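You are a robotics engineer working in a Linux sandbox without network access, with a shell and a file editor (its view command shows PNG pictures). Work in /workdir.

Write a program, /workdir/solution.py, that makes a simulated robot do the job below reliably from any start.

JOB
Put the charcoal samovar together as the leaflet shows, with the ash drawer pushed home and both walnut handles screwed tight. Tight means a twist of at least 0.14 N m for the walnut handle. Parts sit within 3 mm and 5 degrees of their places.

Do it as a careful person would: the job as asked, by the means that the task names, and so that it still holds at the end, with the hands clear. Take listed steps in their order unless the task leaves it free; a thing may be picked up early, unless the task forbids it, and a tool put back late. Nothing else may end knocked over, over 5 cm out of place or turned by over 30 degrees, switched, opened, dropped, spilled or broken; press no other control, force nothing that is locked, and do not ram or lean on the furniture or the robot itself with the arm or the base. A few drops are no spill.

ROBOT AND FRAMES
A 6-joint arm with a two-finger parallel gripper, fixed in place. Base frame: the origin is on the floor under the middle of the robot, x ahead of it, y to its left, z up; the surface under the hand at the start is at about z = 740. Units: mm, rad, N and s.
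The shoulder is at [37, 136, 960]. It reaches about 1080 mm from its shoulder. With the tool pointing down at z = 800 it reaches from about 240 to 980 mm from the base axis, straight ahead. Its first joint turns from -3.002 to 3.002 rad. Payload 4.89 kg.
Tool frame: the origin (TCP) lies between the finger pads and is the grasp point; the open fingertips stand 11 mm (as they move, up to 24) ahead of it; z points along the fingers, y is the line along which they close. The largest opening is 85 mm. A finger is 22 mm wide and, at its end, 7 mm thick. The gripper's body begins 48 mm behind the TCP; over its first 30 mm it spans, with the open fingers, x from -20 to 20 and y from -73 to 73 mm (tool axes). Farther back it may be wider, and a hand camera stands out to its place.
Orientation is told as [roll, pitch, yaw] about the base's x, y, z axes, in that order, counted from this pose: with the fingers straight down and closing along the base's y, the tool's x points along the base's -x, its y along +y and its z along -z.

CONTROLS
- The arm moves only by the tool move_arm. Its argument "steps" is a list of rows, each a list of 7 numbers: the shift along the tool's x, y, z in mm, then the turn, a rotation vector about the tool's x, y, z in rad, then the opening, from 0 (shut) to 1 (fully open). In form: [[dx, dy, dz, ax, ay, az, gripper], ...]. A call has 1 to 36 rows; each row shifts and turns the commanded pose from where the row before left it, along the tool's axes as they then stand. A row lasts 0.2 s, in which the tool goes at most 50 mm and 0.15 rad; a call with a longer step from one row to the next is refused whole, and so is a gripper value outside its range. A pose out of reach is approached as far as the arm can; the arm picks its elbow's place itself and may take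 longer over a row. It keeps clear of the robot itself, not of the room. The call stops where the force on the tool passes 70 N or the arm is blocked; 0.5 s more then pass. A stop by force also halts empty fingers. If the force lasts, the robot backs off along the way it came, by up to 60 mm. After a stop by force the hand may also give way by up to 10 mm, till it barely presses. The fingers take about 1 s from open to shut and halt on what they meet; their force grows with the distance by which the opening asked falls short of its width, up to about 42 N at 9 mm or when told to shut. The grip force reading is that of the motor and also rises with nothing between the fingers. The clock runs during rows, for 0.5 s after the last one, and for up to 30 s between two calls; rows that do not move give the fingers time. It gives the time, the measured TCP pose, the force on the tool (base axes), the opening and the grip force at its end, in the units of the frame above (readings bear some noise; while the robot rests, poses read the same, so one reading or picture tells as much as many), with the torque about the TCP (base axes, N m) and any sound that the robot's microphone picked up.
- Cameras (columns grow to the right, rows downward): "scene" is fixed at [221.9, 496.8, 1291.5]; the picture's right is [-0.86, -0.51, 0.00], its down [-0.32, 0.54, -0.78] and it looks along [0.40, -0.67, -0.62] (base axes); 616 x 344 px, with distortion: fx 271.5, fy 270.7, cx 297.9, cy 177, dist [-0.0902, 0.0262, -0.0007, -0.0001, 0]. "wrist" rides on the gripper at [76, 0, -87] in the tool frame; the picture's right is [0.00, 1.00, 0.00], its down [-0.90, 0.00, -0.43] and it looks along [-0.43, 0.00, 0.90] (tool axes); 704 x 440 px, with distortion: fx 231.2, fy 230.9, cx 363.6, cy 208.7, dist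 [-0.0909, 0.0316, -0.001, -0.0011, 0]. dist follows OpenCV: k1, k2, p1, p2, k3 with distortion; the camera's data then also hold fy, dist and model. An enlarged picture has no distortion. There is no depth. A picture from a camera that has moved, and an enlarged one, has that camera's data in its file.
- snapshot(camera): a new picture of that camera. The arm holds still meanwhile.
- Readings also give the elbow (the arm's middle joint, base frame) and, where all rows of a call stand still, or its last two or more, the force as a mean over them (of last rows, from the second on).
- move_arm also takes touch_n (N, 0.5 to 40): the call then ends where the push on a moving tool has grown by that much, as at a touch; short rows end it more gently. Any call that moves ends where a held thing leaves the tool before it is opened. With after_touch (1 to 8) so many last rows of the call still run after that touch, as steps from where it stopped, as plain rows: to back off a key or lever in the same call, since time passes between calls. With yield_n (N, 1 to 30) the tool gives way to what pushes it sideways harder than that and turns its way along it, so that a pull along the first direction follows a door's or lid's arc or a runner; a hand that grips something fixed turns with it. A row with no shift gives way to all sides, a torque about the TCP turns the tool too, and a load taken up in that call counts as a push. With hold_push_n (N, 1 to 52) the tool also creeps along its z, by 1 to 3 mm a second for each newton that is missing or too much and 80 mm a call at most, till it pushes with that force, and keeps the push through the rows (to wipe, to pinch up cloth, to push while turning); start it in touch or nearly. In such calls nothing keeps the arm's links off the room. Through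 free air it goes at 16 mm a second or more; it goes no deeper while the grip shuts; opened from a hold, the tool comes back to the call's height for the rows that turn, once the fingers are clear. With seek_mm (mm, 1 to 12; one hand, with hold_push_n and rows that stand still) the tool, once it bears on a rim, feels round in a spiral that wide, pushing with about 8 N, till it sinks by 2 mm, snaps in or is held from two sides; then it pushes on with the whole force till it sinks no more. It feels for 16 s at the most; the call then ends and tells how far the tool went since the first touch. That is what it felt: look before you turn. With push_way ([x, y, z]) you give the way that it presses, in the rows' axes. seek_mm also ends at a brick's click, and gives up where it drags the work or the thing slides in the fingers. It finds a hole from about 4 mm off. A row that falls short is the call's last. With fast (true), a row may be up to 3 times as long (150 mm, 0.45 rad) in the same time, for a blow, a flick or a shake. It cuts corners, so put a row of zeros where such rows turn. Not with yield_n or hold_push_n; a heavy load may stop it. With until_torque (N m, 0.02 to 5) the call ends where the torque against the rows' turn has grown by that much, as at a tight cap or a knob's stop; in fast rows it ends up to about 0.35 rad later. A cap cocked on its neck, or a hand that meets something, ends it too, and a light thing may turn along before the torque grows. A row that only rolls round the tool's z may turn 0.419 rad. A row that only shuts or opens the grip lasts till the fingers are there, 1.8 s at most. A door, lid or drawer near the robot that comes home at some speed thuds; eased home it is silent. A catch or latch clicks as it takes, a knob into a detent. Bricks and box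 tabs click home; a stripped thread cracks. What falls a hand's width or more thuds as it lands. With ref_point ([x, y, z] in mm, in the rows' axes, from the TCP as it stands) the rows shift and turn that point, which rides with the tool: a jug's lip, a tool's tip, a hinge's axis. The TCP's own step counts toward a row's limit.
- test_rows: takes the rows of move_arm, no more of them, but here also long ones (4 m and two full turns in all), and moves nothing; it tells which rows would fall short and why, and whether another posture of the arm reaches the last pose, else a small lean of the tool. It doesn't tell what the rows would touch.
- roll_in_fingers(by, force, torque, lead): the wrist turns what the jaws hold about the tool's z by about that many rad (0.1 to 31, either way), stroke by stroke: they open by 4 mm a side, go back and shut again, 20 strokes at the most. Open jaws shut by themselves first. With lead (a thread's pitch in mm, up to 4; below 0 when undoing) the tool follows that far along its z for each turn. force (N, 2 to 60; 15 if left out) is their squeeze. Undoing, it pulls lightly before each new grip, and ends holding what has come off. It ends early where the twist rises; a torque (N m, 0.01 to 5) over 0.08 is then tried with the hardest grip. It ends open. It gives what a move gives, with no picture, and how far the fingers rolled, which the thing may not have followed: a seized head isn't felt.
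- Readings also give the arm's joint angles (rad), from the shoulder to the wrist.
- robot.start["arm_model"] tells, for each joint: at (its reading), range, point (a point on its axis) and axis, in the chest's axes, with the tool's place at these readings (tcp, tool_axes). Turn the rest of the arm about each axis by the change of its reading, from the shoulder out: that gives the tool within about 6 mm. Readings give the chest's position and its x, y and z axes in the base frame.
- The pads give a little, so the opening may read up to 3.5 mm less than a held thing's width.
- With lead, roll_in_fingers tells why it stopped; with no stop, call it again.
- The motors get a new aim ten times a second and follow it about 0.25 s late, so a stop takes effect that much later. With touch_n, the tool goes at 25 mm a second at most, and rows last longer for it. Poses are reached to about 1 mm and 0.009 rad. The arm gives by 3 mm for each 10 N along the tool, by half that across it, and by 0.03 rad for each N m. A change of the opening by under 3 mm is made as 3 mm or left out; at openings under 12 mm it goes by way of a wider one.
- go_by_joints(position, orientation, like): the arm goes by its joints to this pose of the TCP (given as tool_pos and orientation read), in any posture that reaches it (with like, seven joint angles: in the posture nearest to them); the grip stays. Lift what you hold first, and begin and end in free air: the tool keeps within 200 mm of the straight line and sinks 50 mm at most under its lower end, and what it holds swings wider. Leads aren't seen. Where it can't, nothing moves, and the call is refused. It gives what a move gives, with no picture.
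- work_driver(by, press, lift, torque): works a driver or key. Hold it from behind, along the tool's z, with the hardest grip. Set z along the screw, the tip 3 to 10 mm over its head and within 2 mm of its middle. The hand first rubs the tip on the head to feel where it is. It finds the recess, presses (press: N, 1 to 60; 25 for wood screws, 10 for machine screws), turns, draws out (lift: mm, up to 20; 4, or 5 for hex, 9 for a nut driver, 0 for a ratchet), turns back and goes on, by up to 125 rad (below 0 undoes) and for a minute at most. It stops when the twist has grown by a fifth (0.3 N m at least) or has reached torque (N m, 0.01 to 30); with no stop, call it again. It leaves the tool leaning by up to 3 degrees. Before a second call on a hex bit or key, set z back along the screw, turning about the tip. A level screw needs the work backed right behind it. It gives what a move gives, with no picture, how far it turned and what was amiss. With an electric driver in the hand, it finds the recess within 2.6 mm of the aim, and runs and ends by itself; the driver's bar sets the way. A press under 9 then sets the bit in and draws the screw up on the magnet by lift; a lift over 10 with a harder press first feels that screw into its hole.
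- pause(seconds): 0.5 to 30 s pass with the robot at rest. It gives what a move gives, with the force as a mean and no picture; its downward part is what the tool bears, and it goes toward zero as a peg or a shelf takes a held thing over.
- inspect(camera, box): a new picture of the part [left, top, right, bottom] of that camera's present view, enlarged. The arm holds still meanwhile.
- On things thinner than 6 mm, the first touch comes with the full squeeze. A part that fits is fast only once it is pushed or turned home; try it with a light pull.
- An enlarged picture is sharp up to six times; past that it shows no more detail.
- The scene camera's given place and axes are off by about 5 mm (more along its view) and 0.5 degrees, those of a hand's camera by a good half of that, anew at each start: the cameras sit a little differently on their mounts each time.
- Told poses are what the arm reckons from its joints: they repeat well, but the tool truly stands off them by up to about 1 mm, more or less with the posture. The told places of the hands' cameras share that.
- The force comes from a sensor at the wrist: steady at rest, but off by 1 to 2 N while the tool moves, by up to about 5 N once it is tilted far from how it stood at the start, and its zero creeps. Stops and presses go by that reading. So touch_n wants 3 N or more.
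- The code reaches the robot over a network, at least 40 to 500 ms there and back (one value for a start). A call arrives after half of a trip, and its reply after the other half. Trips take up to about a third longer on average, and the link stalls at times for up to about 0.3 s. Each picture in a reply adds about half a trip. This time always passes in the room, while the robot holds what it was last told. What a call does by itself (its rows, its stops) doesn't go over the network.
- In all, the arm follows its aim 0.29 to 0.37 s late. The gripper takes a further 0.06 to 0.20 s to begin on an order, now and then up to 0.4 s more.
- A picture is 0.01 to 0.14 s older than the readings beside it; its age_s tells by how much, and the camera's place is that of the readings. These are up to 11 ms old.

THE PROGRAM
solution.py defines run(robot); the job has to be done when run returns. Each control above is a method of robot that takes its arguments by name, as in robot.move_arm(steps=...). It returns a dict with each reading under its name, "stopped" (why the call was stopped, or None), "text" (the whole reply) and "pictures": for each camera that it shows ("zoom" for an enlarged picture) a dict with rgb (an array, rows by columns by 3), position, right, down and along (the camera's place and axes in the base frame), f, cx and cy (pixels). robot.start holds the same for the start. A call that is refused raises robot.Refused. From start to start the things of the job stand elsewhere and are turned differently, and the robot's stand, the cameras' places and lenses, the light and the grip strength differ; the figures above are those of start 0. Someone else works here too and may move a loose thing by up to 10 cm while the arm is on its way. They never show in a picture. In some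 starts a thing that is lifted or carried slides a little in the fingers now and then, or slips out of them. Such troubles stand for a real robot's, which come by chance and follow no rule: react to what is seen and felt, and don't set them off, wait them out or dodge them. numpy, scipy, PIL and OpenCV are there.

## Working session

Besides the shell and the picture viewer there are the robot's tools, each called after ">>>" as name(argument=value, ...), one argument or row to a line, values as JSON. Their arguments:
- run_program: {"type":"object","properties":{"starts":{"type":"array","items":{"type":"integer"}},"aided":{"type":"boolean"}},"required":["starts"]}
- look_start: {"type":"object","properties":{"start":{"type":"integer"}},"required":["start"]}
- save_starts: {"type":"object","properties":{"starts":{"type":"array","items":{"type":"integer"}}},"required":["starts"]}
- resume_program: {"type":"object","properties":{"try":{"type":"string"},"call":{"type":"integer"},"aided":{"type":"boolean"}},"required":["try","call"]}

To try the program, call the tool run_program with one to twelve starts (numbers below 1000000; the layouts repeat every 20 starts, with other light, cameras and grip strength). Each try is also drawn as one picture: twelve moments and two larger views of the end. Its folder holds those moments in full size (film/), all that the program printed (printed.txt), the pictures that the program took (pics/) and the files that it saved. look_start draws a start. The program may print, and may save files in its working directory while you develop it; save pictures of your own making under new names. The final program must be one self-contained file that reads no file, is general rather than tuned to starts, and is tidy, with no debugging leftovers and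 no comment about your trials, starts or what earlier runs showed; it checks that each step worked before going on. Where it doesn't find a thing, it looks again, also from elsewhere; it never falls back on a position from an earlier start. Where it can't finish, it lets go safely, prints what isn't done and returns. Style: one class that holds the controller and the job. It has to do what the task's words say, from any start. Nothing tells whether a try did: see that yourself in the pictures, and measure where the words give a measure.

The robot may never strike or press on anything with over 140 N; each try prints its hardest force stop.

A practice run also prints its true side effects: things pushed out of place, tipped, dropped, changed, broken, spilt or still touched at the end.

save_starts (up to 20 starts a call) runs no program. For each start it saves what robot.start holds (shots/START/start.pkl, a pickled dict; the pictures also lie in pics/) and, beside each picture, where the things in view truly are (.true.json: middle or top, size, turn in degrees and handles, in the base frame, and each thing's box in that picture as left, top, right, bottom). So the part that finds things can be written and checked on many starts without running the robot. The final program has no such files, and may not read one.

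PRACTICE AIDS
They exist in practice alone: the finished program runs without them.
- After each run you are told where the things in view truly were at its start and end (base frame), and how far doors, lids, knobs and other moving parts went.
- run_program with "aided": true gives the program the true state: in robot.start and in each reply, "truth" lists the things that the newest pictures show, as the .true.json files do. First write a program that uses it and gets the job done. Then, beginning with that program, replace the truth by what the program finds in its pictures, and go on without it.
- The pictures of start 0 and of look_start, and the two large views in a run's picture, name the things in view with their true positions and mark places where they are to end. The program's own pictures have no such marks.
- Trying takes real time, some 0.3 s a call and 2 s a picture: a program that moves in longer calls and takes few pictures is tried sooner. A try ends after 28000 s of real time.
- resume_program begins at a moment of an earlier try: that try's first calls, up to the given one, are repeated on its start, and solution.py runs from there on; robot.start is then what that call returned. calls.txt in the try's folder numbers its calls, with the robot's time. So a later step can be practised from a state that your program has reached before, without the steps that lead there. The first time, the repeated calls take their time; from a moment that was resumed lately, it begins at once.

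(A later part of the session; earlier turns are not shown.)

```bash
cd /workdir && cat src/a_geo.py src/b_vis.py
```

```text
"""Puts the charcoal samovar together in the order of its leaflet.

Every thing is known by its shape. Shapes are matched to the edges and colours in the hand
camera's pictures, which gives their places on the table and in the fingers. Grips and ways are
chosen so that the hand stays clear of all that was seen. Lengths are in mm, angles in rad, and
a pose is a 4 x 4 matrix.
"""
from functools import lru_cache
from itertools import product
from types import SimpleNamespace

import cv2
import numpy as np
from numpy.linalg import inv, norm
from scipy.spatial import cKDTree
from scipy.spatial.distance import cdist
from scipy.spatial.transform import Rotation

PI = np.pi
UP = np.array([0.0, 0.0, 1.0])
SIX_WAYS = np.r_[np.eye(3), -np.eye(3)]
TABLE_HEIGHT = 740.0


# ---------------------------------------------------------------------------------------------
# Poses
# ---------------------------------------------------------------------------------------------

def pose(xyz=(0, 0, 0), turn=(0, 0, 0)):
    """A pose from a position and a rotation vector."""
    T = np.eye(4)
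    T[:3, :3] = cv2.Rodrigues(np.array(turn, float))[0]
    T[:3, 3] = xyz
    return T


def frame_of(origin, axes):
    """A pose from a position and its x, y and z axes."""
    return pose(origin, Rotation.from_matrix(np.transpose(axes)).as_rotvec())


def camera_of(picture):
    return frame_of(picture['position'], [picture[axis] for axis in ('right', 'down', 'along')])


def spin(angle):
    return pose(turn=(0, 0, angle))


def pointing(yaw, lean=0.0):
    """The tool pointing down; a lean below zero tips it over to its camera's side."""
    return spin(yaw) @ pose(turn=(0, PI + lean, 0))


def apply(T, points):
    return np.asarray(points, float) @ T[:3, :3].T + T[:3, 3]


def about(point, T):
    """The motion T, taken about a point."""
    return pose(point) @ T @ pose(-np.asarray(point, float))


def turn_of(T):
    return Rotation.from_matrix(T[:3, :3]).as_rotvec()


def angle_between(a, b):
    return float(np.arctan2(norm(np.cross(a, b)), np.dot(a, b)))


def tilt_of(T):
    return angle_between(T[:3, 2], UP)


def swing(a, b, share=1.0):
    """The shortest turn from direction a to direction b, or a share of it."""
    axis = np.cross(a, b)
    if norm(axis) < 1e-9:
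        axis = np.cross(a, (0.6, 0.8, 0.0))
    return pose(turn=axis / norm(axis) * angle_between(a, b) * share)


def wrap(angle):
    return (angle + PI) % (2 * PI) - PI


# ---------------------------------------------------------------------------------------------
# Shapes: a solid is a stack of rings of points, a shape is a list of (material, solid)
# ---------------------------------------------------------------------------------------------

def lathe(profile, at=(0, 0, 0), sides=40, phase=0.0):
    """A turned solid from (radius, height) pairs, up the outside and down the inside."""
    a = (np.arange(sides) + phase) * 2 * PI / sides
    return np.array([np.c_[r * np.cos(a), r * np.sin(a), np.full(sides, z)]
                     for r, z in profile]) + at


def prism(corners, low, high):
    corners = np.array(corners, float)
    middle = np.tile(corners.mean(0), (len(corners), 1))
    return np.array([np.c_[ring, np.full(len(ring), z)] for ring, z in
                     ((middle, low), (corners, low), (corners, high), (middle, high))])


def box(x0, x1, y0, y1, z0, z1):
    return prism([(x0, y0), (x1, y0), (x1, y1), (x0, y1)], z0, z1)


def slab(x0, x1, y0, y1, radius, profile):
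    """A solid on a rounded rectangle, from (inset, height) pairs; both ends are closed."""
    middle = np.array([x0 + x1, y0 + y1]) / 2
    half = np.array([x1 - x0, y1 - y0]) / 2
    a = (np.arange(4)[:, None] + np.arange(4) / 3).ravel() * PI / 2
    corner = np.repeat([(1, 1), (-1, 1), (-1, -1), (1, -1)], 4, axis=0)
    rings = []
    for inset, z in profile:
        r = max(radius - inset, 0.05)
        ring = middle + corner * (half - inset - r) + r * np.c_[np.cos(a), np.sin(a)]
        rings.append(np.c_[ring, np.full(16, z)])
    ends = [np.tile([*middle, profile[k][1]], (16, 1)) for k in (0, -1)]
    return np.array([ends[0], *rings, ends[1]])


def rounded(x0, x1, y0, y1, z0, z1, radius):
    a = np.arange(4) * PI / 6
    rise = list(zip(radius * (1 - np.sin(a)), radius * (1 - np.cos(a))))
    return slab(x0, x1, y0, y1, radius + 0.1, [(inset, z0 + h) for inset, h in rise]
                + [(inset, z1 - h) for inset, h in rise[::-1]])


def tube(path, radii, heading=0.0):
    """A bent rod along (distance, height) pairs, in the upright plane at that heading."""
    path = np.array([(x, 0, z) for x, z in path], float)
    legs = np.diff(path, axis=0)
    legs /= norm(legs, axis=1)[:, None]
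    ways = np.r_[legs[:1], legs[:-1] + legs[1:], legs[-1:]]
    a = np.arange(12) * PI / 6
    rings = [c + r * (np.outer(np.cos(a), np.cross((0, 1, 0), way / norm(way)))
                      + np.outer(np.sin(a), (0, 1, 0)))
             for c, way, r in zip(path, ways, np.broadcast_to(radii, len(path)))]
    return apply(spin(heading), [np.tile(path[0], (12, 1)), *rings, np.tile(path[-1], (12, 1))])


def handle_arm(side):
    return [('brass', lathe([(0, 109), (12, 109), (12, 118), (3, 118), (3, 127.7), (2, 129),
                             (0, 129)], (0, side * 108, 0), 24)),
            ('brass', rounded(-8, 8, *sorted((side * 64.5, side * 101)), 110, 117, 1.2)),
            ('brass', tube([(65, 87), (88, 91), (102, 109)], 3, side * PI / 2))]


SHAPES = {
    'samovar': [
        ('brass', rounded(-154.6, 69.6, -69.3, 69.3, 3.2, 12, 2.5)),
        ('brass', lathe([(41.1, 12), (41.1, 54)], sides=8, phase=0.5)),
        ('copper', lathe([(0, 50), (38, 50), (47.5, 51.5), (58, 56), (63.6, 65), (66, 71.5),
                          (66, 138.5), (68.8, 146), (68.9, 149.6)], sides=56)),
        ('steel', lathe([(68.9, 148), (68.9, 150), (63.6, 150), (63.6, 64), (0, 64)], sides=56)),
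        ('brass', lathe([(25, 64), (25, 90), (21.5, 90), (18.6, 87), (18.6, 64)])),
        ('brass', lathe([(24, 11), (24, 16), (22, 16), (21, 14.8), (21, 11)], (-126, 0, 0))),
        ('brass', lathe([(0, 70), (9, 70), (11, 82), (11, 97.2), (7, 97.2), (5.4, 95.4),
                         (5.4, 75), (0, 75)], (-96, 0, 0), 24)),
        ('brass', tube([(64.5, 81.5), (88, 81.5)], 6.5, PI)),
        ('brass', tube([(104, 81), (114, 80), (120, 77.5), (122.2, 72), (122.2, 62)], 3.7, PI)),
        ('iron', apply(spin(PI / 4), box(-38.2, -10, -14.6, 14.6, 12.05, 33))),
        *handle_arm(1), *handle_arm(-1)],
    'tray': [
        ('slate', slab(-125, 125, -130, 130, 14,
                       [(0, 0), (0, 7), (0.6, 11), (2, 13.2), (4, 14), (16, 14)])[:-1])],
    'key holder': [('slate', lathe([(0, 0), (11, 0), (8.7, 20), (0, 20)], sides=20))],
    'ash drawer': [
        ('iron', slab(3, 61, -13.2, 13.2, 2, [(0, 0), (0, 19), (2.2, 19), (2.2, 2)])),
        ('brass', box(0, 3, -16.4, 16.4, 0, 23.6)),
        ('brass', box(-38, 0, -2.5, 2.5, 7.4, 12.6)),
        ('walnut', rounded(-62, -36.5, -8, 8, 1.5, 18.5, 3.5))],
    'drip bowl': [
        ('brass', lathe([(0, 0), (20, 0), (20, 6.3), (28, 14.2), (28, 27.7), (25.9, 27.7),
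                         (25.9, 14), (18, 7), (0, 7)]))],
    'tap key': [
        ('brass', prism([(-5, 26), (5, 26), (15.9, 35), (15.9, 45.3), (7, 48.4), (0, 55.3),
                         (-7, 48.4), (-15.9, 45.3), (-15.9, 35)], -2.8, 2.8)[..., [2, 0, 1]]),
        ('brass', lathe([(0, 0), (4, 0), (5, 2), (5, 22), (9, 22), (9, 26), (0, 26)], sides=20))],
    'walnut handle': [
        ('walnut', lathe([(0, 9), (3, 9), (3, 0), (10.9, 0), (10.9, 4.7), (8.8, 9.1), (13, 16),
                          (13.5, 34.2), (11, 42.3), (0, 44)], sides=28))],
    'fire pipe': [
        ('iron', lathe([(14.3, 0), (17.9, 0), (17.9, 135), (14.3, 135), (14.3, 0)], sides=32))],
    'tank lid': [
        ('copper', lathe([(18.8, 0), (62, 0), (62, 5.8), (69, 5.8), (69, 8.7), (59.3, 8.7),
                          (58.7, 9.4), (45.3, 17.5), (26, 21.9), (26, 42), (18.8, 42),
                          (18.8, 0)], sides=56))],
    'pierced crown': [
        ('brass', lathe([(18.9, 0), (24.5, 0), (24.5, 13.7), (30.1, 19.5), (30.1, 34), (27, 34),
                         (27, 21), (18.9, 13.8), (18.9, 0)]))],
    'teapot': [
        ('enamel', lathe([(0, 0), (24, 0), (24, 6.2), (36.5, 16.2), (40.2, 22), (41.2, 28),
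                          (36.9, 43), (25.8, 54), (25.8, 68), (21.8, 68), (21.8, 53), (0, 53)])),
        ('enamel', tube([(36, 27.6), (52.7, 33), (59.8, 58.3)], (8.5, 6.4, 4), PI / 2)),
        ('iron', tube([(28, 45.5), (53, 49.9), (59, 47.5), (61.3, 42), (61, 28), (58.8, 23.5),
                       (54, 22), (36, 19.7)], 3.9, -PI / 2))],
    'teapot lid': [
        ('enamel', lathe([(0, 0), (20.4, 0), (20.4, 5.5), (26, 5.5), (26, 7.8), (16.3, 13.2),
                          (0, 16.5)])),
        ('iron', lathe([(0, 14), (6, 15), (7.5, 16.5), (7.9, 18), (7.9, 27), (7.4, 28.7),
                        (6, 29.7), (0, 30)], sides=20))],
}
FLOORS = {'tray': 4, 'samovar': 12}  # how high things lie on these; a tray's rim is 8 mm wide
ROUND = ('drip bowl', 'walnut handle', 'fire pipe', 'tank lid', 'pierced crown', 'teapot lid')

# Shades of each material, in a light that gives the table the colour TABLE_COLOUR.
TABLE_COLOUR = (190, 155, 110)
PALETTE = {
    'table': [(130, 97, 65), (170, 133, 92), (192, 159, 115), (205, 179, 140)],
    'slate': [(32, 36, 40), (48, 52, 56), (64, 71, 78), (80, 92, 106), (97, 106, 115)],
    'brass': [(42, 29, 9), (93, 42, 5), (117, 62, 7), (114, 69, 14), (128, 87, 25),
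              (131, 101, 45), (163, 121, 45), (204, 175, 93), (236, 230, 180)],
    'copper': [(111, 36, 5), (113, 40, 9), (127, 51, 16), (132, 62, 27), (148, 76, 40),
               (171, 98, 57), (211, 140, 87)],
    'enamel': [(4, 16, 68), (16, 34, 82), (13, 38, 99), (48, 81, 153), (42, 85, 170),
               (67, 93, 151), (150, 166, 205)],
    'iron': [(4, 3, 3), (12, 11, 11), (23, 19, 16), (23, 25, 28), (40, 33, 27), (54, 50, 48)],
    'steel': [(50, 41, 31), (82, 73, 61), (118, 110, 100), (169, 161, 151), (228, 222, 214)],
    'walnut': [(36, 20, 12), (61, 40, 28), (88, 58, 42), (109, 75, 58), (122, 90, 76)],
}
MATERIALS = list(PALETTE)


def mesh(shape, patch=8):
    """Faces and edges of a shape, and a cloud with a point for each patch (mm2) of it."""
    faces, edges, sides, paint = [], [], [], []
    for material, rings in shape:
        turned = np.roll(rings, -1, 1)
        count = (len(rings) - 1, rings.shape[1])
        ids = len(paint) + np.arange(np.prod(count)).reshape(count)
        faces.append(np.stack([rings[:-1], turned[:-1], turned[1:], rings[1:]], 2))
        edges += [np.stack([rings[1:-1], turned[1:-1]], 2), np.stack([rings[:-1], rings[1:]], 2)]
        sides += [np.stack([ids[:-1], ids[1:]], 2), np.stack([np.roll(ids, 1, 1), ids], 2)]
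        paint += [MATERIALS.index(material)] * ids.size
    faces = np.concatenate([f.reshape(-1, 4, 3) for f in faces])
    edges = np.concatenate([e.reshape(-1, 2, 3) for e in edges])
    sides = np.concatenate([s.reshape(-1, 2) for s in sides])
    normals = np.cross(faces[:, 2] - faces[:, 0], faces[:, 3] - faces[:, 1])
    area = norm(normals, axis=1) / 2
    normals /= 2 * area[:, None] + 1e-9
    corners = np.unique(faces.reshape(-1, 3).round(2), axis=0)
    middle = (corners.min(0) + corners.max(0)) / 2
    draw = np.random.default_rng(0)
    on = draw.choice(len(faces), int(area.sum() / patch), p=area / area.sum())
    s, t = draw.random((2, len(on), 1))
    q = faces[on]
    cloud = (1 - s) * ((1 - t) * q[:, 0] + t * q[:, 1]) + s * ((1 - t) * q[:, 3] + t * q[:, 2])
    return SimpleNamespace(
        faces=faces, normals=normals, edges=edges, sides=sides, corners=corners, middle=middle,
        crease=np.sum(normals[sides[:, 0]] * normals[sides[:, 1]], 1) < 0.79,
        radius=norm(corners - middle, axis=1).max(), cloud=cloud, cloud_normals=normals[on],
        cloud_paint=np.array(paint)[on], leading=paint[0])


@lru_cache(maxsize=None)
def model_of(kind):
    return mesh(SHAPES[kind])


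# ---------------------------------------------------------------------------------------------
# The hand's own shape, in the tool frame
# ---------------------------------------------------------------------------------------------

def tip_reach(gap):
    """How far the fingertips stand ahead of the TCP; they swing on 57 mm links."""
    return 11 + 0.93 * (np.sqrt(57.1 ** 2 - (gap / 2 - 4.9) ** 2) - 43)


@lru_cache(maxsize=None)
def hand_of(gap):
    """The hand at an opening as boxes (pose, half sizes), with their mesh."""
    def link(a, b, half_x, half_thick):
        (y0, z0), (y1, z1) = a, b
        T = pose((0, (y0 + y1) / 2, (z0 + z1) / 2), (np.arctan2(y0 - y1, z1 - z0), 0, 0))
        return T, (half_x, half_thick, np.hypot(y1 - y0, z1 - z0) / 2)

    y, tip = gap / 2, tip_reach(gap)
    swung = np.arcsin(37.6 / 57.1) - np.arcsin((y - 4.9) / 57.1)
    knuckle = (30.6 + 31.7 * np.cos(swung - 0.12), -83.5 + 31.7 * np.sin(swung - 0.12))
    finger = [link((y + 3.5, tip - 38), (y + 3.5, tip), 11, 3.5),
              link((y + 10, tip - 42), (y + 6, tip - 6), 9, 4),
              link((y + 3, tip - 45), (y + 31, tip - 52), 13.5, 8),
              link((12.7, -77), (y + 8.5, tip - 40), 19.5, 5.5),
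              link(knuckle, (y + 26, tip - 46), 13.5, 6.5),
              link((30.6, -83.5), (knuckle[0] + 5, knuckle[1]), 12, 8)]
    boxes = finger + [(spin(PI) @ T, half) for T, half in finger]
    boxes += [(pose((0, 0, -78)), (20, 30, 16)), (pose((-49, 0, -101)), (14, 18, 18))]
    boxes += [(pose((0, 0, -160), (0, 0, k * PI / 4)), (39, 17, 82)) for k in range(4)]
    seen = len(boxes)
    boxes += [(pose((80, 0, -95), (0, -0.445, 0)), (16, 16, 16)),
              (pose((54, 0, -106)), (20, 8, 12))]
    shape = [('iron', apply(T, box(-x, x, -w, w, -z, z))) for T, (x, w, z) in boxes]
    return SimpleNamespace(into_boxes=np.array([inv(T) for T, _ in boxes]),
                           halves=np.array([half for _, half in boxes], float),
                           whole=mesh(shape, 128), in_view=mesh(shape[:seen], 128))


# ---------------------------------------------------------------------------------------------
# Seeing shapes in pictures
# ---------------------------------------------------------------------------------------------

# How far a pose may stray in a fit: three shifts and three turns.
STANDING = (6, 6, 0.2, 0.001, 0.001, 0.1)
LYING = (6, 6, 2, 0.1, 0.1, 0.1)
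PERCHED = (12, 12, 12, 0.15, 0.15, 0.15)


def colour_gains(rgb):
    """Factors that undo the light's cast and strength, judged by the table's wood."""
    shades = np.log(rgb.reshape(-1, 3) + 4.0)
    red, yellow = (shades[:, :2] - shades[:, 1:]).T
    wood = shades[(red > 0.06) & (red < 0.4) & (yellow > 0.2) & (yellow < 0.7)]
    return TABLE_COLOUR / np.exp(np.median(wood, 0)) if len(wood) > 1000 else np.ones(3)


def make_view(picture, camera, gains, screens):
    """A picture with its camera's pose and with the things that may hide others in it."""
< truncated lines 322-374 >
...(view, points):
    """Pixels of points that are given in the camera's axes."""
    return points[..., :2] / np.maximum(points[..., 2:], 1) * view.focal + view.centre


def on_level(view, pixel, height):
    """Where a pixel's ray meets a level plane."""
    ray = view.camera[:3, :3] @ np.r_[(pixel - view.centre) / view.focal, 1]
    return view.camera[:3, 3] + ray * (height - view.camera[2, 3]) / ray[2]


def scale_at(view, point):
    """Pixels for a mm at that point."""
    return view.focal / max(apply(inv(view.camera), point)[2], 1)


def in_frame(view, uv):
    return (uv > 4).all(-1) & (uv < view.size - 5).all(-1)


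def facing(model, T):
    """Which faces the camera sees from the front; T leads from the model to the camera."""
    return np.sum(model.normals * (inv(T)[:3, 3] - model.faces[:, 0]), 1) > 0


def triangles(model, T):
    faces = model.faces[facing(model, T)]
    return apply(T, np.concatenate([faces[:, [0, 1, 2]], faces[:, [0, 2, 3]]]))


def screen_triangles(view, but=None):
    """The triangles of all that may stand before a thing, in the camera's axes."""
    return np.concatenate([triangles(thing.model, inv(view.camera) @ thing.pose)
                           for thing in view.screens if thing is not but])


def hidden(points, tris):
    """Which points lie behind a triangle, all in the camera's axes."""
    if not len(points):
        return np.zeros(0, bool)
    flat = tris[..., :2] / np.maximum(tris[..., 2:], 1)
    rays = points[:, :2] / points[:, 2:]
    tris = tris[(flat.max(1) > rays.min(0)).all(1) & (flat.min(1) < rays.max(0)).all(1)
                & (tris[..., 2].min(1) < points[:, 2].max())]
    shares = inv(tris[np.abs(np.linalg.det(tris)) > 1e-2]).astype(np.float32)
    nearer = (points * (1 - 1 / norm(points, axis=1))[:, None]).astype(np.float32)
    a, b, c = (nearer @ shares[:, :, k].T for k in range(3))
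    return ((np.minimum(np.minimum(a, b), c) > 0) & (a + b + c > 1)).any(1)


def outline(view, model, T, screens, count=400):
    """Points on the edges that the picture should show; T leads from the model to the camera.

    Gives the points in the model's axes, their pixels, the edges' normals in the picture, and
    how many pixels of edge each point stands for."""
    front = facing(model, T)[model.sides]
    edges = model.edges[(front[:, 0] != front[:, 1]) | (model.crease & front.any(1))]
    ends = apply(T, edges)
    uv = pixels(view, ends)
    keep = (ends[..., 2] > 20).all(1) & (uv.max(1) > 0).all(1) & (uv.min(1) < view.size).all(1)
    edges, way = edges[keep], uv[keep, 1] - uv[keep, 0]
    length = norm(way, axis=1)
    run = np.cumsum(length)
    spacing = max(length.sum() / count, 1.5)
    along = np.arange(spacing / 2, length.sum(), spacing)
    k = np.searchsorted(run, along).clip(0, len(run) - 1)
    points = edges[k, 1] + (edges[k, 0] - edges[k, 1]) * ((run[k] - along) / length[k])[:, None]
    seen = apply(T, points)
    keep = in_frame(view, pixels(view, seen))
    keep[keep] = ~hidden(seen[keep], np.concatenate([triangles(model, T), screens]))
    k = k[keep]
    normals = np.c_[-way[k, 1], way[k, 0]] / length[k, None]
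    return points[keep], pixels(view, seen[keep]), normals, spacing


def surface(view, model, T, screens, count=500):
    """Evenly spread pixels that should show the model, their materials, and the area (mm2)."""
    stride = max(len(model.cloud) // count, 1)
    points = apply(T, model.cloud[::stride])
    face_on = -np.sum(model.cloud_normals[::stride] @ T[:3, :3].T * points, 1)
    keep = face_on > norm(points, axis=1) * (np.arange(len(points)) * 0.618 % 1)
    keep &= in_frame(view, pixels(view, points)) & (points[:, 2] > 20)
    keep[keep] = ~hidden(points[keep], np.concatenate([triangles(model, T), screens]))
    return pixels(view, points[keep]), model.cloud_paint[::stride][keep], 8 * stride * keep.sum()


def direction_of(normals):
    return np.round(np.arctan2(normals[:, 1], normals[:, 0]) / (PI / 8)).astype(int) % 8


def shifted_mean(maps, layers, uv, reach):
    """The maps' mean over the given pixels, as a share, for each shift of them up to reach."""
    total = np.zeros((2 * reach + 1, 2 * reach + 1), np.float32)
    height, width = maps.shape[1:]
    for layer, (u, v) in zip(layers, np.round(uv).astype(int) - reach):
        patch = maps[layer, max(v, 0):v + len(total), max(u, 0):u + len(total)]
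        top, left = max(-v, 0), max(-u, 0)
        total[top:top + patch.shape[0], left:left + patch.shape[1]] += patch
    return total / max(100 * len(uv), 1)


def nearest_edges(view, uv, normals, reach):
    """How far along its normal each point finds an edge, and how clear that edge is."""
    steps = np.arange(-np.ceil(reach) - 2, np.ceil(reach) + 2.1, 0.5)
    line = uv[:, None] + steps[:, None] * normals[:, None]
    profile = 0
    for side in (-1.5, 0, 1.5):
        grid = (line + side * normals[:, None, ::-1] * (1, -1)).astype(np.float32)
        profile = profile + cv2.remap(view.image, grid[..., 0], grid[..., 1], cv2.INTER_LINEAR,
                                      borderMode=cv2.BORDER_REPLICATE) / 3
    slope, steps = norm(profile[:, 4:] - profile[:, :-4], axis=2), steps[2:-2]
    before, here, after = slope[:, :-2], slope[:, 1:-1], slope[:, 2:]
    merit = ((here >= before) & (here > after)) * here / (here + 25)
    merit *= np.exp(-(steps[1:-1] / reach) ** 2)
    best = np.arange(len(uv)), merit.argmax(1)
    a, b, c = before[best], here[best], after[best]
    offset = steps[best[1] + 1] + 0.25 * np.clip((a - c) / np.minimum(a - 2 * b + c, -1e-6), -2, 2)
    return offset, (merit[best] > 0) * b * b / (b * b + 12 ** 2)


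def adjust(sights, placing, spreads, reaches, count=400, slides=True):
    """Fit parameters so that the models' edges lie on the pictures' edges.

    sights are (view, model, screens); placing(parameters) gives for each sight the pose of the
    model in the camera's axes. spreads tell how far each parameter may stray from zero. With
    slides, a round with a reach over 2.5 mm first shifts each outline to where it fits best."""
    spreads = np.array(spreads, float)
    x = np.zeros(len(spreads))
    for reach in reaches:
        pairs = []
        for (view, model, screens), T in zip(sights, placing(x * spreads)):
            points, uv, normals, spacing = outline(view, model, T, screens, count)
            if len(points) < 8:
                pairs.append(None)
                continue
            scale = view.focal / apply(T, points)[:, 2].mean()
            span = max(reach * scale, 1.6)
            if slides and reach > 2.5:
                fits = shifted_mean(view.edges, direction_of(normals), uv, int(span))
                uv = uv + np.array(np.unravel_index(fits.argmax(), fits.shape))[::-1] - int(span)
                span = max(1.5 * scale, 2)
            offset, clear = nearest_edges(view, uv, normals, span)
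            weight = np.sqrt(clear / (1 + (3 * offset / span) ** 2) * min(spacing / 12, 1))
            pairs.append((points, uv + offset[:, None] * normals, normals * weight[:, None]))

        def misfit(x):
            return np.concatenate([x] + [
                np.sum((pixels(sight[0], apply(T, pair[0])) - pair[1]) * pair[2], 1)
                for sight, T, pair in zip(sights, placing(x * spreads), pairs) if pair])

        now = misfit(x)
        slopes = np.array([misfit(x + 1e-3 * step) - now for step in np.eye(len(x))]).T / 1e-3
        x = x - np.linalg.lstsq(slopes, now, rcond=None)[0]
    return x * spreads


def refit(thing, views, spreads, reaches, axes=np.eye(4)):
    """A thing's pose, fitted to pictures by shifts along and turns about the given axes."""
    sights = [(view, thing.model, screen_triangles(view, thing)) for view in views]

    def fitted(P, reaches):
        frame = axes.copy()
        frame[:3, 3] = apply(P, thing.model.middle)
        start = inv(frame) @ P
        cameras = [inv(view.camera) @ frame for view in views]
        x = adjust(sights, lambda x: [T @ pose(x[:3], x[3:]) @ start for T in cameras], spreads,
                   reaches, slides=thing.kind != 'tray')
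        return frame @ pose(x[:3], x[3:]) @ start

    def match(P):
        lines = [outline(view, model, inv(view.camera) @ P, screens)
                 for view, model, screens in sights]
        return np.mean([shifted_mean(view.edges, direction_of(normals), uv, 0)
                        for view, (_, uv, normals, _) in zip(views, lines)])

    P = fitted(thing.pose, reaches)
    if thing.kind in ('teapot', 'tap key'):
        # Only a few edges tell how these are turned about their own axis.
        turned = max((P @ spin(angle) for angle in np.arange(-12, 13) * 0.025), key=match)
        if match(turned) > match(P) + 0.05:
            P = fitted(turned, reaches[-2:])
    return P


def judge(view, thing, colours):
    """What share of a thing a picture should show, and how well its edges and colours agree."""
    T = inv(view.camera) @ thing.pose
    screens = screen_triangles(view, thing)
    _, uv, normals, _ = outline(view, thing.model, T, screens)
    spots, paint, area = surface(view, thing.model, T, screens)
    if len(uv) < 12 or len(spots) < 8:
        return SimpleNamespace(shown=0.0, edges=0.0, colours=0.0)
    boundless = SimpleNamespace(focal=1, centre=np.full(2, 1e3), size=np.full(2, 2e3))
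    layers = direction_of(normals)
    edges = np.max([view.edges[layers, v, u] for side in (-1, 0, 1)
                    for u, v in [np.round(uv + side * normals).astype(int).T]], 0)
    return SimpleNamespace(shown=area / surface(boundless, thing.model, T, screens[:0])[2],
                           edges=edges.mean() / 100,
                           colours=shifted_mean(colours, paint, spots, 0).item())


def agrees(fit):
    """Whether a picture bears out that a known thing is still there."""
    return fit.edges > 0.45 and fit.colours > 0.05 and fit.edges + 0.3 * fit.colours > 0.61


def convince(fits):
    """Whether pictures from different sides prove a new find."""
    return (all(fit.shown > 0.5 and fit.edges > 0.55
                and fit.colours > (0.04 if fit.edges > 0.75 else 0.12) for fit in fits)
            and np.mean([fit.edges + 0.3 * fit.colours for fit in fits]) > 0.76)


def slide(view, colours, model, P, screens, reach):
    """Slide a model level, by up to reach, to its best match. Gives the evidence and the pose."""
    T = inv(view.camera) @ P
    middle = apply(P, model.middle)
    scale = scale_at(view, middle)
    span = min(int(reach * scale) + 1, 90)
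    _, uv, normals, spacing = outline(view, model, T, screens, 160)
    spots, paint, area = surface(view, model, T, screens)
    edges = shifted_mean(view.edges, direction_of(normals), uv, span)
    evidence = (area * (shifted_mean(colours, paint, spots, span) - 0.15)
                + 8 * len(uv) * spacing / scale * (edges - 0.2))
    shift = np.array(np.unravel_index(evidence.argmax(), evidence.shape))[::-1] - span
    there = on_level(view, pixels(view, apply(T, model.middle)) + shift, middle[2])
    return evidence.max(), pose(there - middle) @ P


def unclaimed(view, share):
    """The material maps, toned down to a share where they may stem from known things."""
    maps = view.colours.copy()
    for thing in view.screens:
        tris = triangles(thing.model, inv(view.camera) @ thing.pose)
        areas = np.round(pixels(view, tris[tris[..., 2].min(1) > 5])).astype(np.int32)
        if thing.kind in ROUND and len(areas):
            areas = [cv2.convexHull(areas.reshape(-1, 2))]
        covered = np.zeros(view.image.shape[:2], np.uint8)
        for corners in areas:
            cv2.fillConvexPoly(covered, corners, 1)
        covered = cv2.dilate(covered, np.ones((5, 5))) > 0
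        maps[:, covered] = (maps[:, covered] != 0) * share * view.colours[:, covered]
        if thing.kind != 'samovar':
            maps[thing.model.leading, covered] = 0
    return maps


def patches(colour, size, count):
    """The middles of the clearest patches in a material's map, each about size pixels wide."""
    small = cv2.resize(colour.clip(0) / 100, None, fx=0.25, fy=0.25, interpolation=cv2.INTER_AREA)
    inner, outer = (cv2.GaussianBlur(small, (0, 0), size * k / 4) for k in (0.3, 0.7))
    merit = inner - 0.8 * outer
    peaks = (merit == cv2.dilate(merit, np.ones((5, 5)))) & (merit > 0.07)
    return np.argwhere(peaks)[np.argsort(-merit[peaks])][:count, ::-1] * 4 + 1.5


def attitudes(kind, tilts):
    """Turns that cover all the ways in which a thing may lie at the given tilts."""
    for tilt in tilts:
        on_end = tilt in (0, PI)
        headings = 1 if on_end and kind in ROUND else 36 if model_of(kind).radius > 50 else 18
        rolls = 1 if on_end or kind in ROUND else 4
        for h, r in product(range(headings), range(rolls)):
            yield spin(2 * PI * h / headings) @ pose(turn=(0, tilt, 0)) @ spin(r * PI / 2)


def candidates(view, colours, kind, tilts, floor_at, spots=None):
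    """Rough poses of a thing at the given spots, or else at patches of its leading material."""
    model = model_of(kind)
    cloud = model.cloud[model.cloud_paint == model.leading]
    size = 1.9 * min(norm(cloud.std(0)), 2 * np.median(cloud.std(0)))
    anchors = [cloud.mean(0) + UP * z for z in ((-50, 0, 50) if kind == 'fire pipe' else (0,))]
    scale = scale_at(view, on_level(view, view.size / 2, TABLE_HEIGHT))
    screens = screen_triangles(view)

    def ranked(poses, reach):
        found = []
        for P in poses:
            corners = apply(P, model.corners)
            P = pose((0, 0, floor_at(corners.mean(0)) - corners[:, 2].min())) @ P
            found.append(slide(view, colours, model, P, screens, reach))
        return sorted(found, key=lambda pair: -pair[0])

    def at_patch(pixel):
        for turn in attitudes(kind, tilts):
            for anchor in apply(turn, anchors):
                height = TABLE_HEIGHT + anchor[2] - apply(turn, model.corners)[:, 2].min()
                yield pose(on_level(view, pixel, height) - anchor) @ turn

    def at_spot(spot):
        return [pose(spot - apply(turn, model.middle)) @ turn for turn in attitudes(kind, tilts)]

    if spots is None:
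        rough = [pair for pixel in patches(colours[model.leading], size * scale, 4)
                 for pair in ranked(at_patch(pixel), 0.7 * size - 5)[:4]]
    else:
        rough = [pair for spot in spots for pair in ranked(at_spot(spot), 30)[:2]]
    least = 0.4 * max([evidence for evidence, _ in rough] + [1])
    for P in (P for evidence, P in rough if evidence > least):
        level = tilt_of(P) < 0.01
        for step, reach in ((0.14, 0.3 * size), (0.07, 0.2 * size), (0.03, 5)):
            turns = [pose(turn=way * axis) for axis in ([UP] if level else P[:3, :3].T)
                     for way in (step, -step)]
            P = ranked([P] + [about(apply(P, model.middle), T) @ P for T in turns], reach)[0][1]
        yield P
```

```bash
cd /workdir && cat src/c_job.py src/d_arm.py
```

```text
# ---------------------------------------------------------------------------------------------
# The leaflet, and the ways to hold each part
# ---------------------------------------------------------------------------------------------

def leaflet_step(kind, seat, way_in, leans=(-0.35, 0, 0.35), sits_on=None):
    """seat is the part's pose in the samovar's axes; way_in are its offsets from the seat on
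    the way there; leans are the hand's least, best and greatest lean against the part."""
    return SimpleNamespace(kind=kind, seat=seat, way_in=np.array(way_in, float), leans=leans,
                           sits_on=sits_on, part=None)


LEAFLET = [
    ('ash drawer', spin(PI / 4) @ pose((-41.2, 0, 12.4)), [(-106, 0, 0.6), (-68, 0, 0.6)],
     (-0.65, -0.47, -0.3)),
    ('drip bowl', pose((-126, 0, 12)), [(-50, 0, 12), (0, 0, 10)], (-0.8, -0.63, -0.45)),
    ('tap key', pose((-96, 0, 75.5)), [(0, 0, 31)], (-1.3, -0.16, 1.3)),
    ('walnut handle', pose((0, -108, 118)), [(0, 0, 19)], (-0.01, 0, 0.01)),
    ('walnut handle', pose((0, 108, 118)), [(0, 0, 19)], (-0.01, 0, 0.01)),
    ('fire pipe', pose((0, 0, 62)), [(0, 0, 38)]),
    ('tank lid', pose((0, 0, 144)), [(0, 0, 63)], (-0.2, 0, 0.2), 'fire pipe'),
    ('pierced crown', pose((0, 0, 186)), [(0, 0, 21)], (-0.35, 0, 0.35), 'fire pipe'),
    ('teapot', pose((0, 0, 213)), [(0, 0, 25)], (-0.35, 0, 0.35), 'pierced crown'),
    ('teapot lid', pose((0, 0, 275.5)), [(0, 0, 15)], (-0.35, 0, 0.35), 'teapot'),
]

# Where the pads may meet a part (they close along that pose's y), its width there, and how far
# behind the fingertips. A part is put on the samovar by the first of its sites.
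SITES = {
    'ash drawer': [(pose((-49, 0, 12)), 16, 6), (pose((22, 0, 12)), 26, 6),
                   (pose((22, 0, 9.5), (PI / 2, 0, 0)), 19, 8)],
    'drip bowl': [(pose((0, 0, 20)), 56, 6)],
    'tap key': [(pose((0, 0, 40)), 32, 9), (pose((0, 0, 40), (0, 0, PI / 2)), 6, 9),
                (pose((0, 0, 27.6), (PI / 2, 0, 0)), 55, 5),
                *((pose((0, 0, z), (0, 0, k * PI / 4)), 10, 5) for z in (3, 10) for k in range(4))],
    'walnut handle': [(pose((0, 0, 30)), 27, 9)],
    'fire pipe': [(pose((0, 0, 122)), 36, 10), (pose((0, 0, 75)), 36, 10)],
    'tank lid': [(pose((0, 0, 34)), 52, 9)],
    'pierced crown': [(pose((0, 0, 27)), 60, 8)],
    'teapot': [(pose((0, 0, 62)), 52, 6)],
    'teapot lid': [(pose((0, 0, 24)), 16, 6)],
}

OPEN = 85                    # the widest opening
STEEPEST = 0.87              # the tool's greatest tilt when it takes a part
FLATTEST = 1.27              # and when it puts one down
BACK = pose((0, 0, -50))     # from a grip to where the hand waits before it
RESTING = ((0,), (PI / 2,))  # the tilts at which parts mostly rest, and those after a fall
FALLEN = RESTING + ((0.45, 0.95), (2.1, 2.6), (PI,))
SIDES = ((0, -0.3), (0.8, -0.3), (-0.8, -0.3), (0, 0.1), (0.4, -0.6))  # yaws and leans for looks
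TALLEST = 140                # no loose part stands higher
STUD_TOUCH = 6               # how high above its seat a handle meets the thread
TIGHT = 0.2                  # N m, with a margin over what the job asks for a handle


def new_thing(kind, at=None, state='missing'):
    """state is 'missing' (its pose, if any, is only a hint), 'loose', 'held' or 'seated'."""
    return SimpleNamespace(kind=kind, model=model_of(kind), pose=at, state=state, views=[],
                           taken_at=None, tight=False)


def middle_of(thing):
    return apply(thing.pose, thing.model.middle)


def corners_of(thing):
    return apply(thing.pose, thing.model.corners)


def spins_of(kind):
    """The turns about a part's own axis at which it can be gripped."""
    count = 24 if kind in ROUND or kind == 'teapot' else 2
    return wrap(np.arange(count) * 2 * PI / count)


def alike_poses(kind, P):
    """All poses in which a part looks and serves as it does at P."""
    return [P @ spin(a) for a in spins_of(kind)] if kind in ROUND or kind == 'tap key' else [P]


def nearest_alike(kind, goal, P):
    """Of the poses that are as good as goal, the one that takes the least turn from P."""
    if kind in ROUND:
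        nearest = swing(P[:3, 2], goal[:3, 2]) @ P
        nearest[:3, 3] = goal[:3, 3]
        return nearest
    return min(alike_poses(kind, goal), key=lambda Q: norm(turn_of(Q @ inv(P))))


def tidied(kind, P):
    """The same lie of a round thing, told so that its y is level and the pipe's z points up."""
    if kind == 'fire pipe' and P[2, 2] < 0:
        P = P @ about(model_of(kind).middle, pose(turn=(0, PI, 0)))
    if kind not in ROUND:
        return P
    heading = np.arctan2(P[1, 2], P[0, 2]) if tilt_of(P) > 0.01 else 0
    return pose(P[:3, 3], (0, 0, heading)) @ pose(turn=(0, tilt_of(P), 0))


def grips_for(part, sites, leans, lean_cost=1.5):
    """The grips on a part that the hand can take from above; the natural ones cost least."""
    least, best, greatest = leans
    grips = []
    for (site, width, depth), turn, lean in product(sites, spins_of(part.kind),
                                                    np.arange(-20, 20) * PI / 20):
        hold = site @ pointing(turn, lean)
        tilt = PI - tilt_of(part.pose @ hold)
        if not least <= lean <= greatest or tilt > STEEPEST:
            continue
        base = (0.3 * abs(course_of(part.pose @ hold)[3]) + lean_cost * abs(lean - best)
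                + 4 * abs((part.pose @ hold)[2, 1]))
        asides = (0, -4, 4, -7.5, 7.5) if greatest > (0.1 if tilt > 0.3 else 1) else (0,)
        shallow = 1.5 if part.kind == 'tap key' else 3.5
        for aside, deep, play in product(asides, (depth, shallow), (22, 13, 7)):
            grips.append(SimpleNamespace(
                tool=hold @ pose((aside, 0, deep - tip_reach(width))), point=site[:3, 3],
                width=width, opening=min(width + play, OPEN),
                cost=base + 0.1 * abs(aside) + 0.15 * (depth - deep) + 25 / play ** 2))
    return grips


def course_of(T):
    """A tool pose as position, yaw and the two components of its tilt."""
    tilt = swing(-UP, T[:3, 2])
    level = inv(tilt) @ T
    return np.r_[T[:3, 3], np.arctan2(-level[0, 1], level[1, 1]), turn_of(tilt)[:2]]


def hand_clearance(gap, T, points):
    """How far the hand at T stays from the nearest of the points; below zero where they meet."""
    hand = hand_of(int(round(gap)))
    into = hand.into_boxes @ inv(T)
    outside = np.abs(points @ into[:, :3, :3].transpose(0, 2, 1) + into[:, None, :3, 3])
    outside -= hand.halves[:, None]
    return np.min(norm(outside.clip(0), axis=2) + outside.max(2).clip(max=0), initial=99)


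class SamovarBuilder:
    """Drives the arm and does the job. A step that goes wrong raises RuntimeError."""

    def __init__(self, robot):
        self.robot = robot
        self.reading = robot.start
        self.aim = self.tool                  # the commanded pose
        self.opening = OPEN                   # the commanded opening
        self.links = {key: np.array(value) for key, value in robot.start['arm_model'].items()}
        self.chest = frame_of(robot.start['chest position'], robot.start['chest axes'])
        self.lens = robot.start['pictures']['wrist']
        self.mount = inv(self.tool) @ camera_of(self.lens)
        self.mount_error = np.eye(4)
        self.gains = None
        self.table = TABLE_HEIGHT
        self.steps = [leaflet_step(*line) for line in LEAFLET]
        self.samovar = new_thing('samovar')
        self.trays = [new_thing('tray'), new_thing('tray')]
        self.holder = new_thing('key holder')
        self.parts = [new_thing(step.kind) for step in self.steps]
        self.held = None                      # the part in the fingers
        self.grip = None                      # how it was gripped
        self.in_hand = None                   # its pose in the tool's axes
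        self.way_out = []                     # tool poses that lead it away from its seat
        self.tried = []                       # tool poses at which a grip has been tried

    # ----- moving ----------------------------------------------------------------------------

    @property
    def tool(self):
        turn = Rotation.from_euler('xyz', self.reading['orientation']).as_rotvec()
        return pose(self.reading['tool_pos'], turn) @ pointing(0)

    def take_reply(self, reply, aim=None):
        """Note a call's readings; aim is where its rows led, if the arm is still on its way."""
        self.reading = reply
        self.aim = self.tool if aim is None or reply['stopped'] else aim
        part = self.held
        if part is None:
            return
        part.pose = self.tool @ self.in_hand
        if reply['finger_gap'] < self.grip.width - 6 or 'left the' in str(reply['stopped']):
            turn = pose(-part.pose[:3, 3]) @ part.pose
            self.held, part.state, part.views = None, 'missing', []
            part.pose = self.rested_at(part, turn, middle_of(part))
            raise RuntimeError(f'the {part.kind} slipped')

    def move(self, goals, pace=20.0, touch=None):
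        """Go straight from pose to pose, pace mm a row; a pose given twice makes a rest.

        With touch (N) the move ends where the tool meets something, and tells if it did."""
        top_at = self.height_map(self.table, self.held)
        if self.arm_room(goals[-1], top_at) < min(self.arm_room(self.aim, top_at) - 2, -5):
            raise RuntimeError('there is no room for the arm')
        way = [self.aim]
        for goal in goals + goals[-1:]:
            start = way[-1]
            shift, turn = goal[:3, 3] - start[:3, 3], turn_of(inv(start) @ goal)
            count = int(max(norm(shift) / pace, norm(turn) / 0.14)) + 1
            way += [pose(shift * k / count) @ start @ pose(turn=turn * k / count)
                    for k in range(1, count + 1)]
        options = {'touch_n': touch} if touch else {}
        for first in range(0, len(way) - 1, 36):
            leg = way[first:first + 37]
            rows = [np.r_[T[:3, 3], turn_of(T), self.opening / OPEN].tolist()
                    for T in inv(leg[:-1]) @ leg[1:]]
            self.take_reply(self.robot.move_arm(steps=rows, **options),
                            leg[-1] if first + 37 < len(way) else None)
            if self.reading['stopped'] and touch:
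                return True
            if self.reading['stopped']:
                raise RuntimeError(f"the arm stopped: {self.reading['stopped']}")
        return False

    def feel_way(self, goals, touch=8):
        """A slow move through a narrow place, which must not meet anything."""
        if self.move(goals, pace=5, touch=touch):
            raise RuntimeError('something is in the way')

    def set_opening(self, gap):
        self.opening = min(gap, OPEN)
        self.move([self.aim])

    def arm_at(self, joints):
        """The tool's pose, and the points and axes of the joints, at these joint angles."""
        T, points, axes = self.chest, [], []
        for point, axis, angle in zip(self.links['point'], self.links['axis'],
                                      joints - self.links['at']):
            points.append(apply(T, point))
            axes.append(T[:3, :3] @ axis)
            T = T @ about(point, pose(turn=axis * angle))
        tool = T @ frame_of(self.links['tcp'], self.links['tool_axes'])
        return tool, np.array(points), np.array(axes)

    def joints_for(self, T):
        """The joint angles that put the tool at T, or None where that is out of easy reach."""
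        joints = self.links['at'].copy()
        here, there = self.links['tcp'], apply(inv(self.chest), T[:3, 3])
        joints[0] += np.arctan2(there[1], there[0]) - np.arctan2(here[1], here[0])
        joints[6] = wrap(joints[0] - course_of(T)[3])
        for _ in range(14):
            now, points, axes = self.arm_at(joints)
            miss = np.r_[T[:3, 3] - now[:3, 3], 300 * turn_of(T @ inv(now))]
            if norm(miss) < 2:
                low, high = np.delete(self.links['range'], 2, 0).T
                turning = np.delete(joints, 2)
                return joints if np.all((turning > low + 0.08) & (turning < high - 0.08)) else None
            slopes = np.r_[np.cross(axes, now[:3, 3] - points).T, 300 * axes.T]
            change = np.linalg.lstsq(slopes, miss, rcond=None)[0]
            joints += change / max(1, 2.5 * np.abs(change).max())
        return None

    def arm_room(self, T, top_at):
        """How far the arm's wrist stays above all things, with the tool at T."""
        joints = self.joints_for(T)
        if joints is None:
            return np.inf
        points = self.arm_at(joints)[1]
        chain = np.array([points[3] * 0.3 + points[4] * 0.7, points[4], points[5],
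                          apply(T, (0, 0, -240))])
        middles = np.concatenate([chain, (chain[1:] + chain[:-1]) / 2])
        ball = lathe([(0, -64), (45, -45), (64, 0)], sides=8).reshape(-1, 3)
        underside = (middles[:, None] + ball).reshape(-1, 3)
        return np.min(underside[:, 2] - top_at(underside))

    def moving_points(self):
        """Points on the hand and on what it holds, in the tool's axes."""
        hand = hand_of(self.grip.width if self.held else OPEN).whole
        points = np.r_[hand.corners, hand.cloud]
        if self.held:
            return np.r_[points, apply(self.in_hand, self.held.model.cloud[::3])]
        return np.r_[points, hand_of(0).whole.corners]

    def draw_clear(self):
        """Bring a part that is held low out from under the samovar's tank, tap or arms."""
        outward = (middle_of(self.held) - self.samovar.pose[:3, 3]) * (1, 1, 0)
        if norm(outward) > 200 or self.height_over_floor(corners_of(self.held)) > 10:
            return
        cloud = self.samovar.model.cloud
        overhang = cKDTree(apply(self.samovar.pose, cloud[cloud[:, 2] > 50]))
        rising = apply(self.aim, self.moving_points())[::2] + np.mgrid[8:130:5][:, None, None] * UP
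        for distance in range(0, 100, 10):
            shift = outward / norm(outward) * distance
            if np.isinf(overhang.query(rising + shift, distance_upper_bound=4)[0]).all():
                break
        if distance:
            self.feel_way([pose(6 * UP) @ self.aim, pose(6 * UP + shift) @ self.aim], 12)

    def off_body(self, T):
        """A tool pose, shifted outward where the arm would have to fold up too far for it."""
        outward = T[:3, 3] * (1, 1, 0) / norm(T[:2, 3])
        shifted = (pose(outward * distance) @ T for distance in range(0, 140, 10))
        return next((S for S in shifted if self.joints_for(S) is not None), T)

    def travel(self, goal):
        """Bring the tool to a pose: up, over all that stands between, and gently down."""
        joints = self.joints_for(goal)
        if joints is None:
            raise RuntimeError('a place is out of reach')
        if self.held:
            self.draw_clear()
        ends = np.array([course_of(self.aim), course_of(goal)])
        for end, angles in zip(ends, (self.reading['joint angles'], joints)):
            end[3] += 2 * PI * round((angles[0] - angles[6] - end[3]) / (2 * PI))
        change = ends[1] - ends[0]
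        pace = 26 if self.held else 44
        count = int(max(norm(change[:2]) / (0.7 * pace), norm(change[3:]) / 0.13)) + 2
        course = np.linspace(*ends, count)
        if self.held:
            # Go round the open tank, where a part that slipped would be lost.
            outward = course[:, :2] - self.samovar.pose[:2, 3]
            radii = norm(outward, axis=1, keepdims=True) + 0.01
            course[:, :2] += outward * (min(105, radii[[0, -1]].min()) / radii - 1).clip(0)
        way = [pose(c[:3], (*c[4:], 0)) @ pointing(c[3]) for c in course]
        way[1:-1] = map(self.off_body, way[1:-1])

        # The empty hand keeps above the tallest part, wherever that may have been put.
        top_at = self.height_map(self.table + (0 if self.held else TALLEST), self.held)
        moving, heights = self.moving_points(), []
        for T in way:
            points = apply(T, moving)
            room = min(np.min(points[:, 2] - top_at(points)), self.arm_room(T, top_at))
            heights.append(T[2, 3] + max(20 - room, 0))
        heights = np.array(heights)
        apart = np.abs(np.arange(count) - np.arange(count)[:, None])
        heights = np.max(heights - 0.7 * pace * (apart - 1).clip(0), 1)
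        heights = np.minimum(np.maximum.accumulate(heights),
                             np.maximum.accumulate(heights[::-1])[::-1])
        way = [pose((0, 0, height - T[2, 3])) @ T for T, height in zip(way, heights)]
        self.move(way[:1] * 2 + way + way[-1:] * 3, pace)
        if norm(self.tool[:3, 3] - way[-1][:3, 3]) > 8:
            raise RuntimeError('the arm fell short')
        if norm(self.tool[:3, 3] - goal[:3, 3]) > 1.5:
            self.feel_way([goal])

    # ----- what stands on the table ------------------------------------------------------------

    def solids(self):
        """All things that have been seen; a missing one counts where it last was."""
        return [thing for thing in (self.samovar, self.holder, *self.trays, *self.parts)
                if thing.pose is not None]

    def floor_at(self, points):
        """The height of the table, tray or base plate under the points."""
        points = np.asarray(points)
        floor = np.full(points.shape[:-1], self.table)
        for thing in (*self.trays, self.samovar):
            if thing.state != 'missing':
                plate = SHAPES[thing.kind][0][1]
                local = apply(inv(thing.pose), points)[..., :2]
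                over = (local > plate.min((0, 1))[:2]) & (local < plate.max((0, 1))[:2])
                floor = np.where(over.all(-1), self.table + FLOORS[thing.kind], floor)
        return floor

    def obstacles(self, but):
        """Points on all things but one, without the floors of the trays."""
        clouds = [np.zeros((0, 3))]
        for thing in self.solids():
            cloud = thing.model.cloud
            if thing.kind == 'tray':
                cloud = cloud[(np.abs(cloud) > thing.model.corners.max(0) - 8)[:, :2].any(1)]
            if thing is not but:
                clouds.append(apply(thing.pose, cloud))
        return np.concatenate(clouds)

    def height_over_floor(self, points):
        return np.min(points[:, 2] - self.floor_at(points))

    def height_map(self, least, but):
        """A function that tells the height of the tallest thing within 20 mm of given points."""
        def cells(points):
            return tuple(((points[:, :2] + 1500) / 5).astype(int).clip(0, 599).T)

        points = self.obstacles(but)
        tops = np.full((600, 600), least, np.float32)
        if self.samovar.pose is not None:
            # Behind the samovar, where the leaflet leans, the hand has to keep high.
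            behind = np.arange(-1500, 1500, 5)[:, None] - self.samovar.pose[0, 3] - 135
            tops = np.maximum(tops, np.float32(self.table + np.minimum(3 * behind, 280)))
        np.maximum.at(tops, cells(points), np.float32(points[:, 2]))
        tops = cv2.dilate(tops, cv2.getStructuringElement(cv2.MORPH_ELLIPSE, (9, 9)))
        return lambda points: tops[cells(points)]
```

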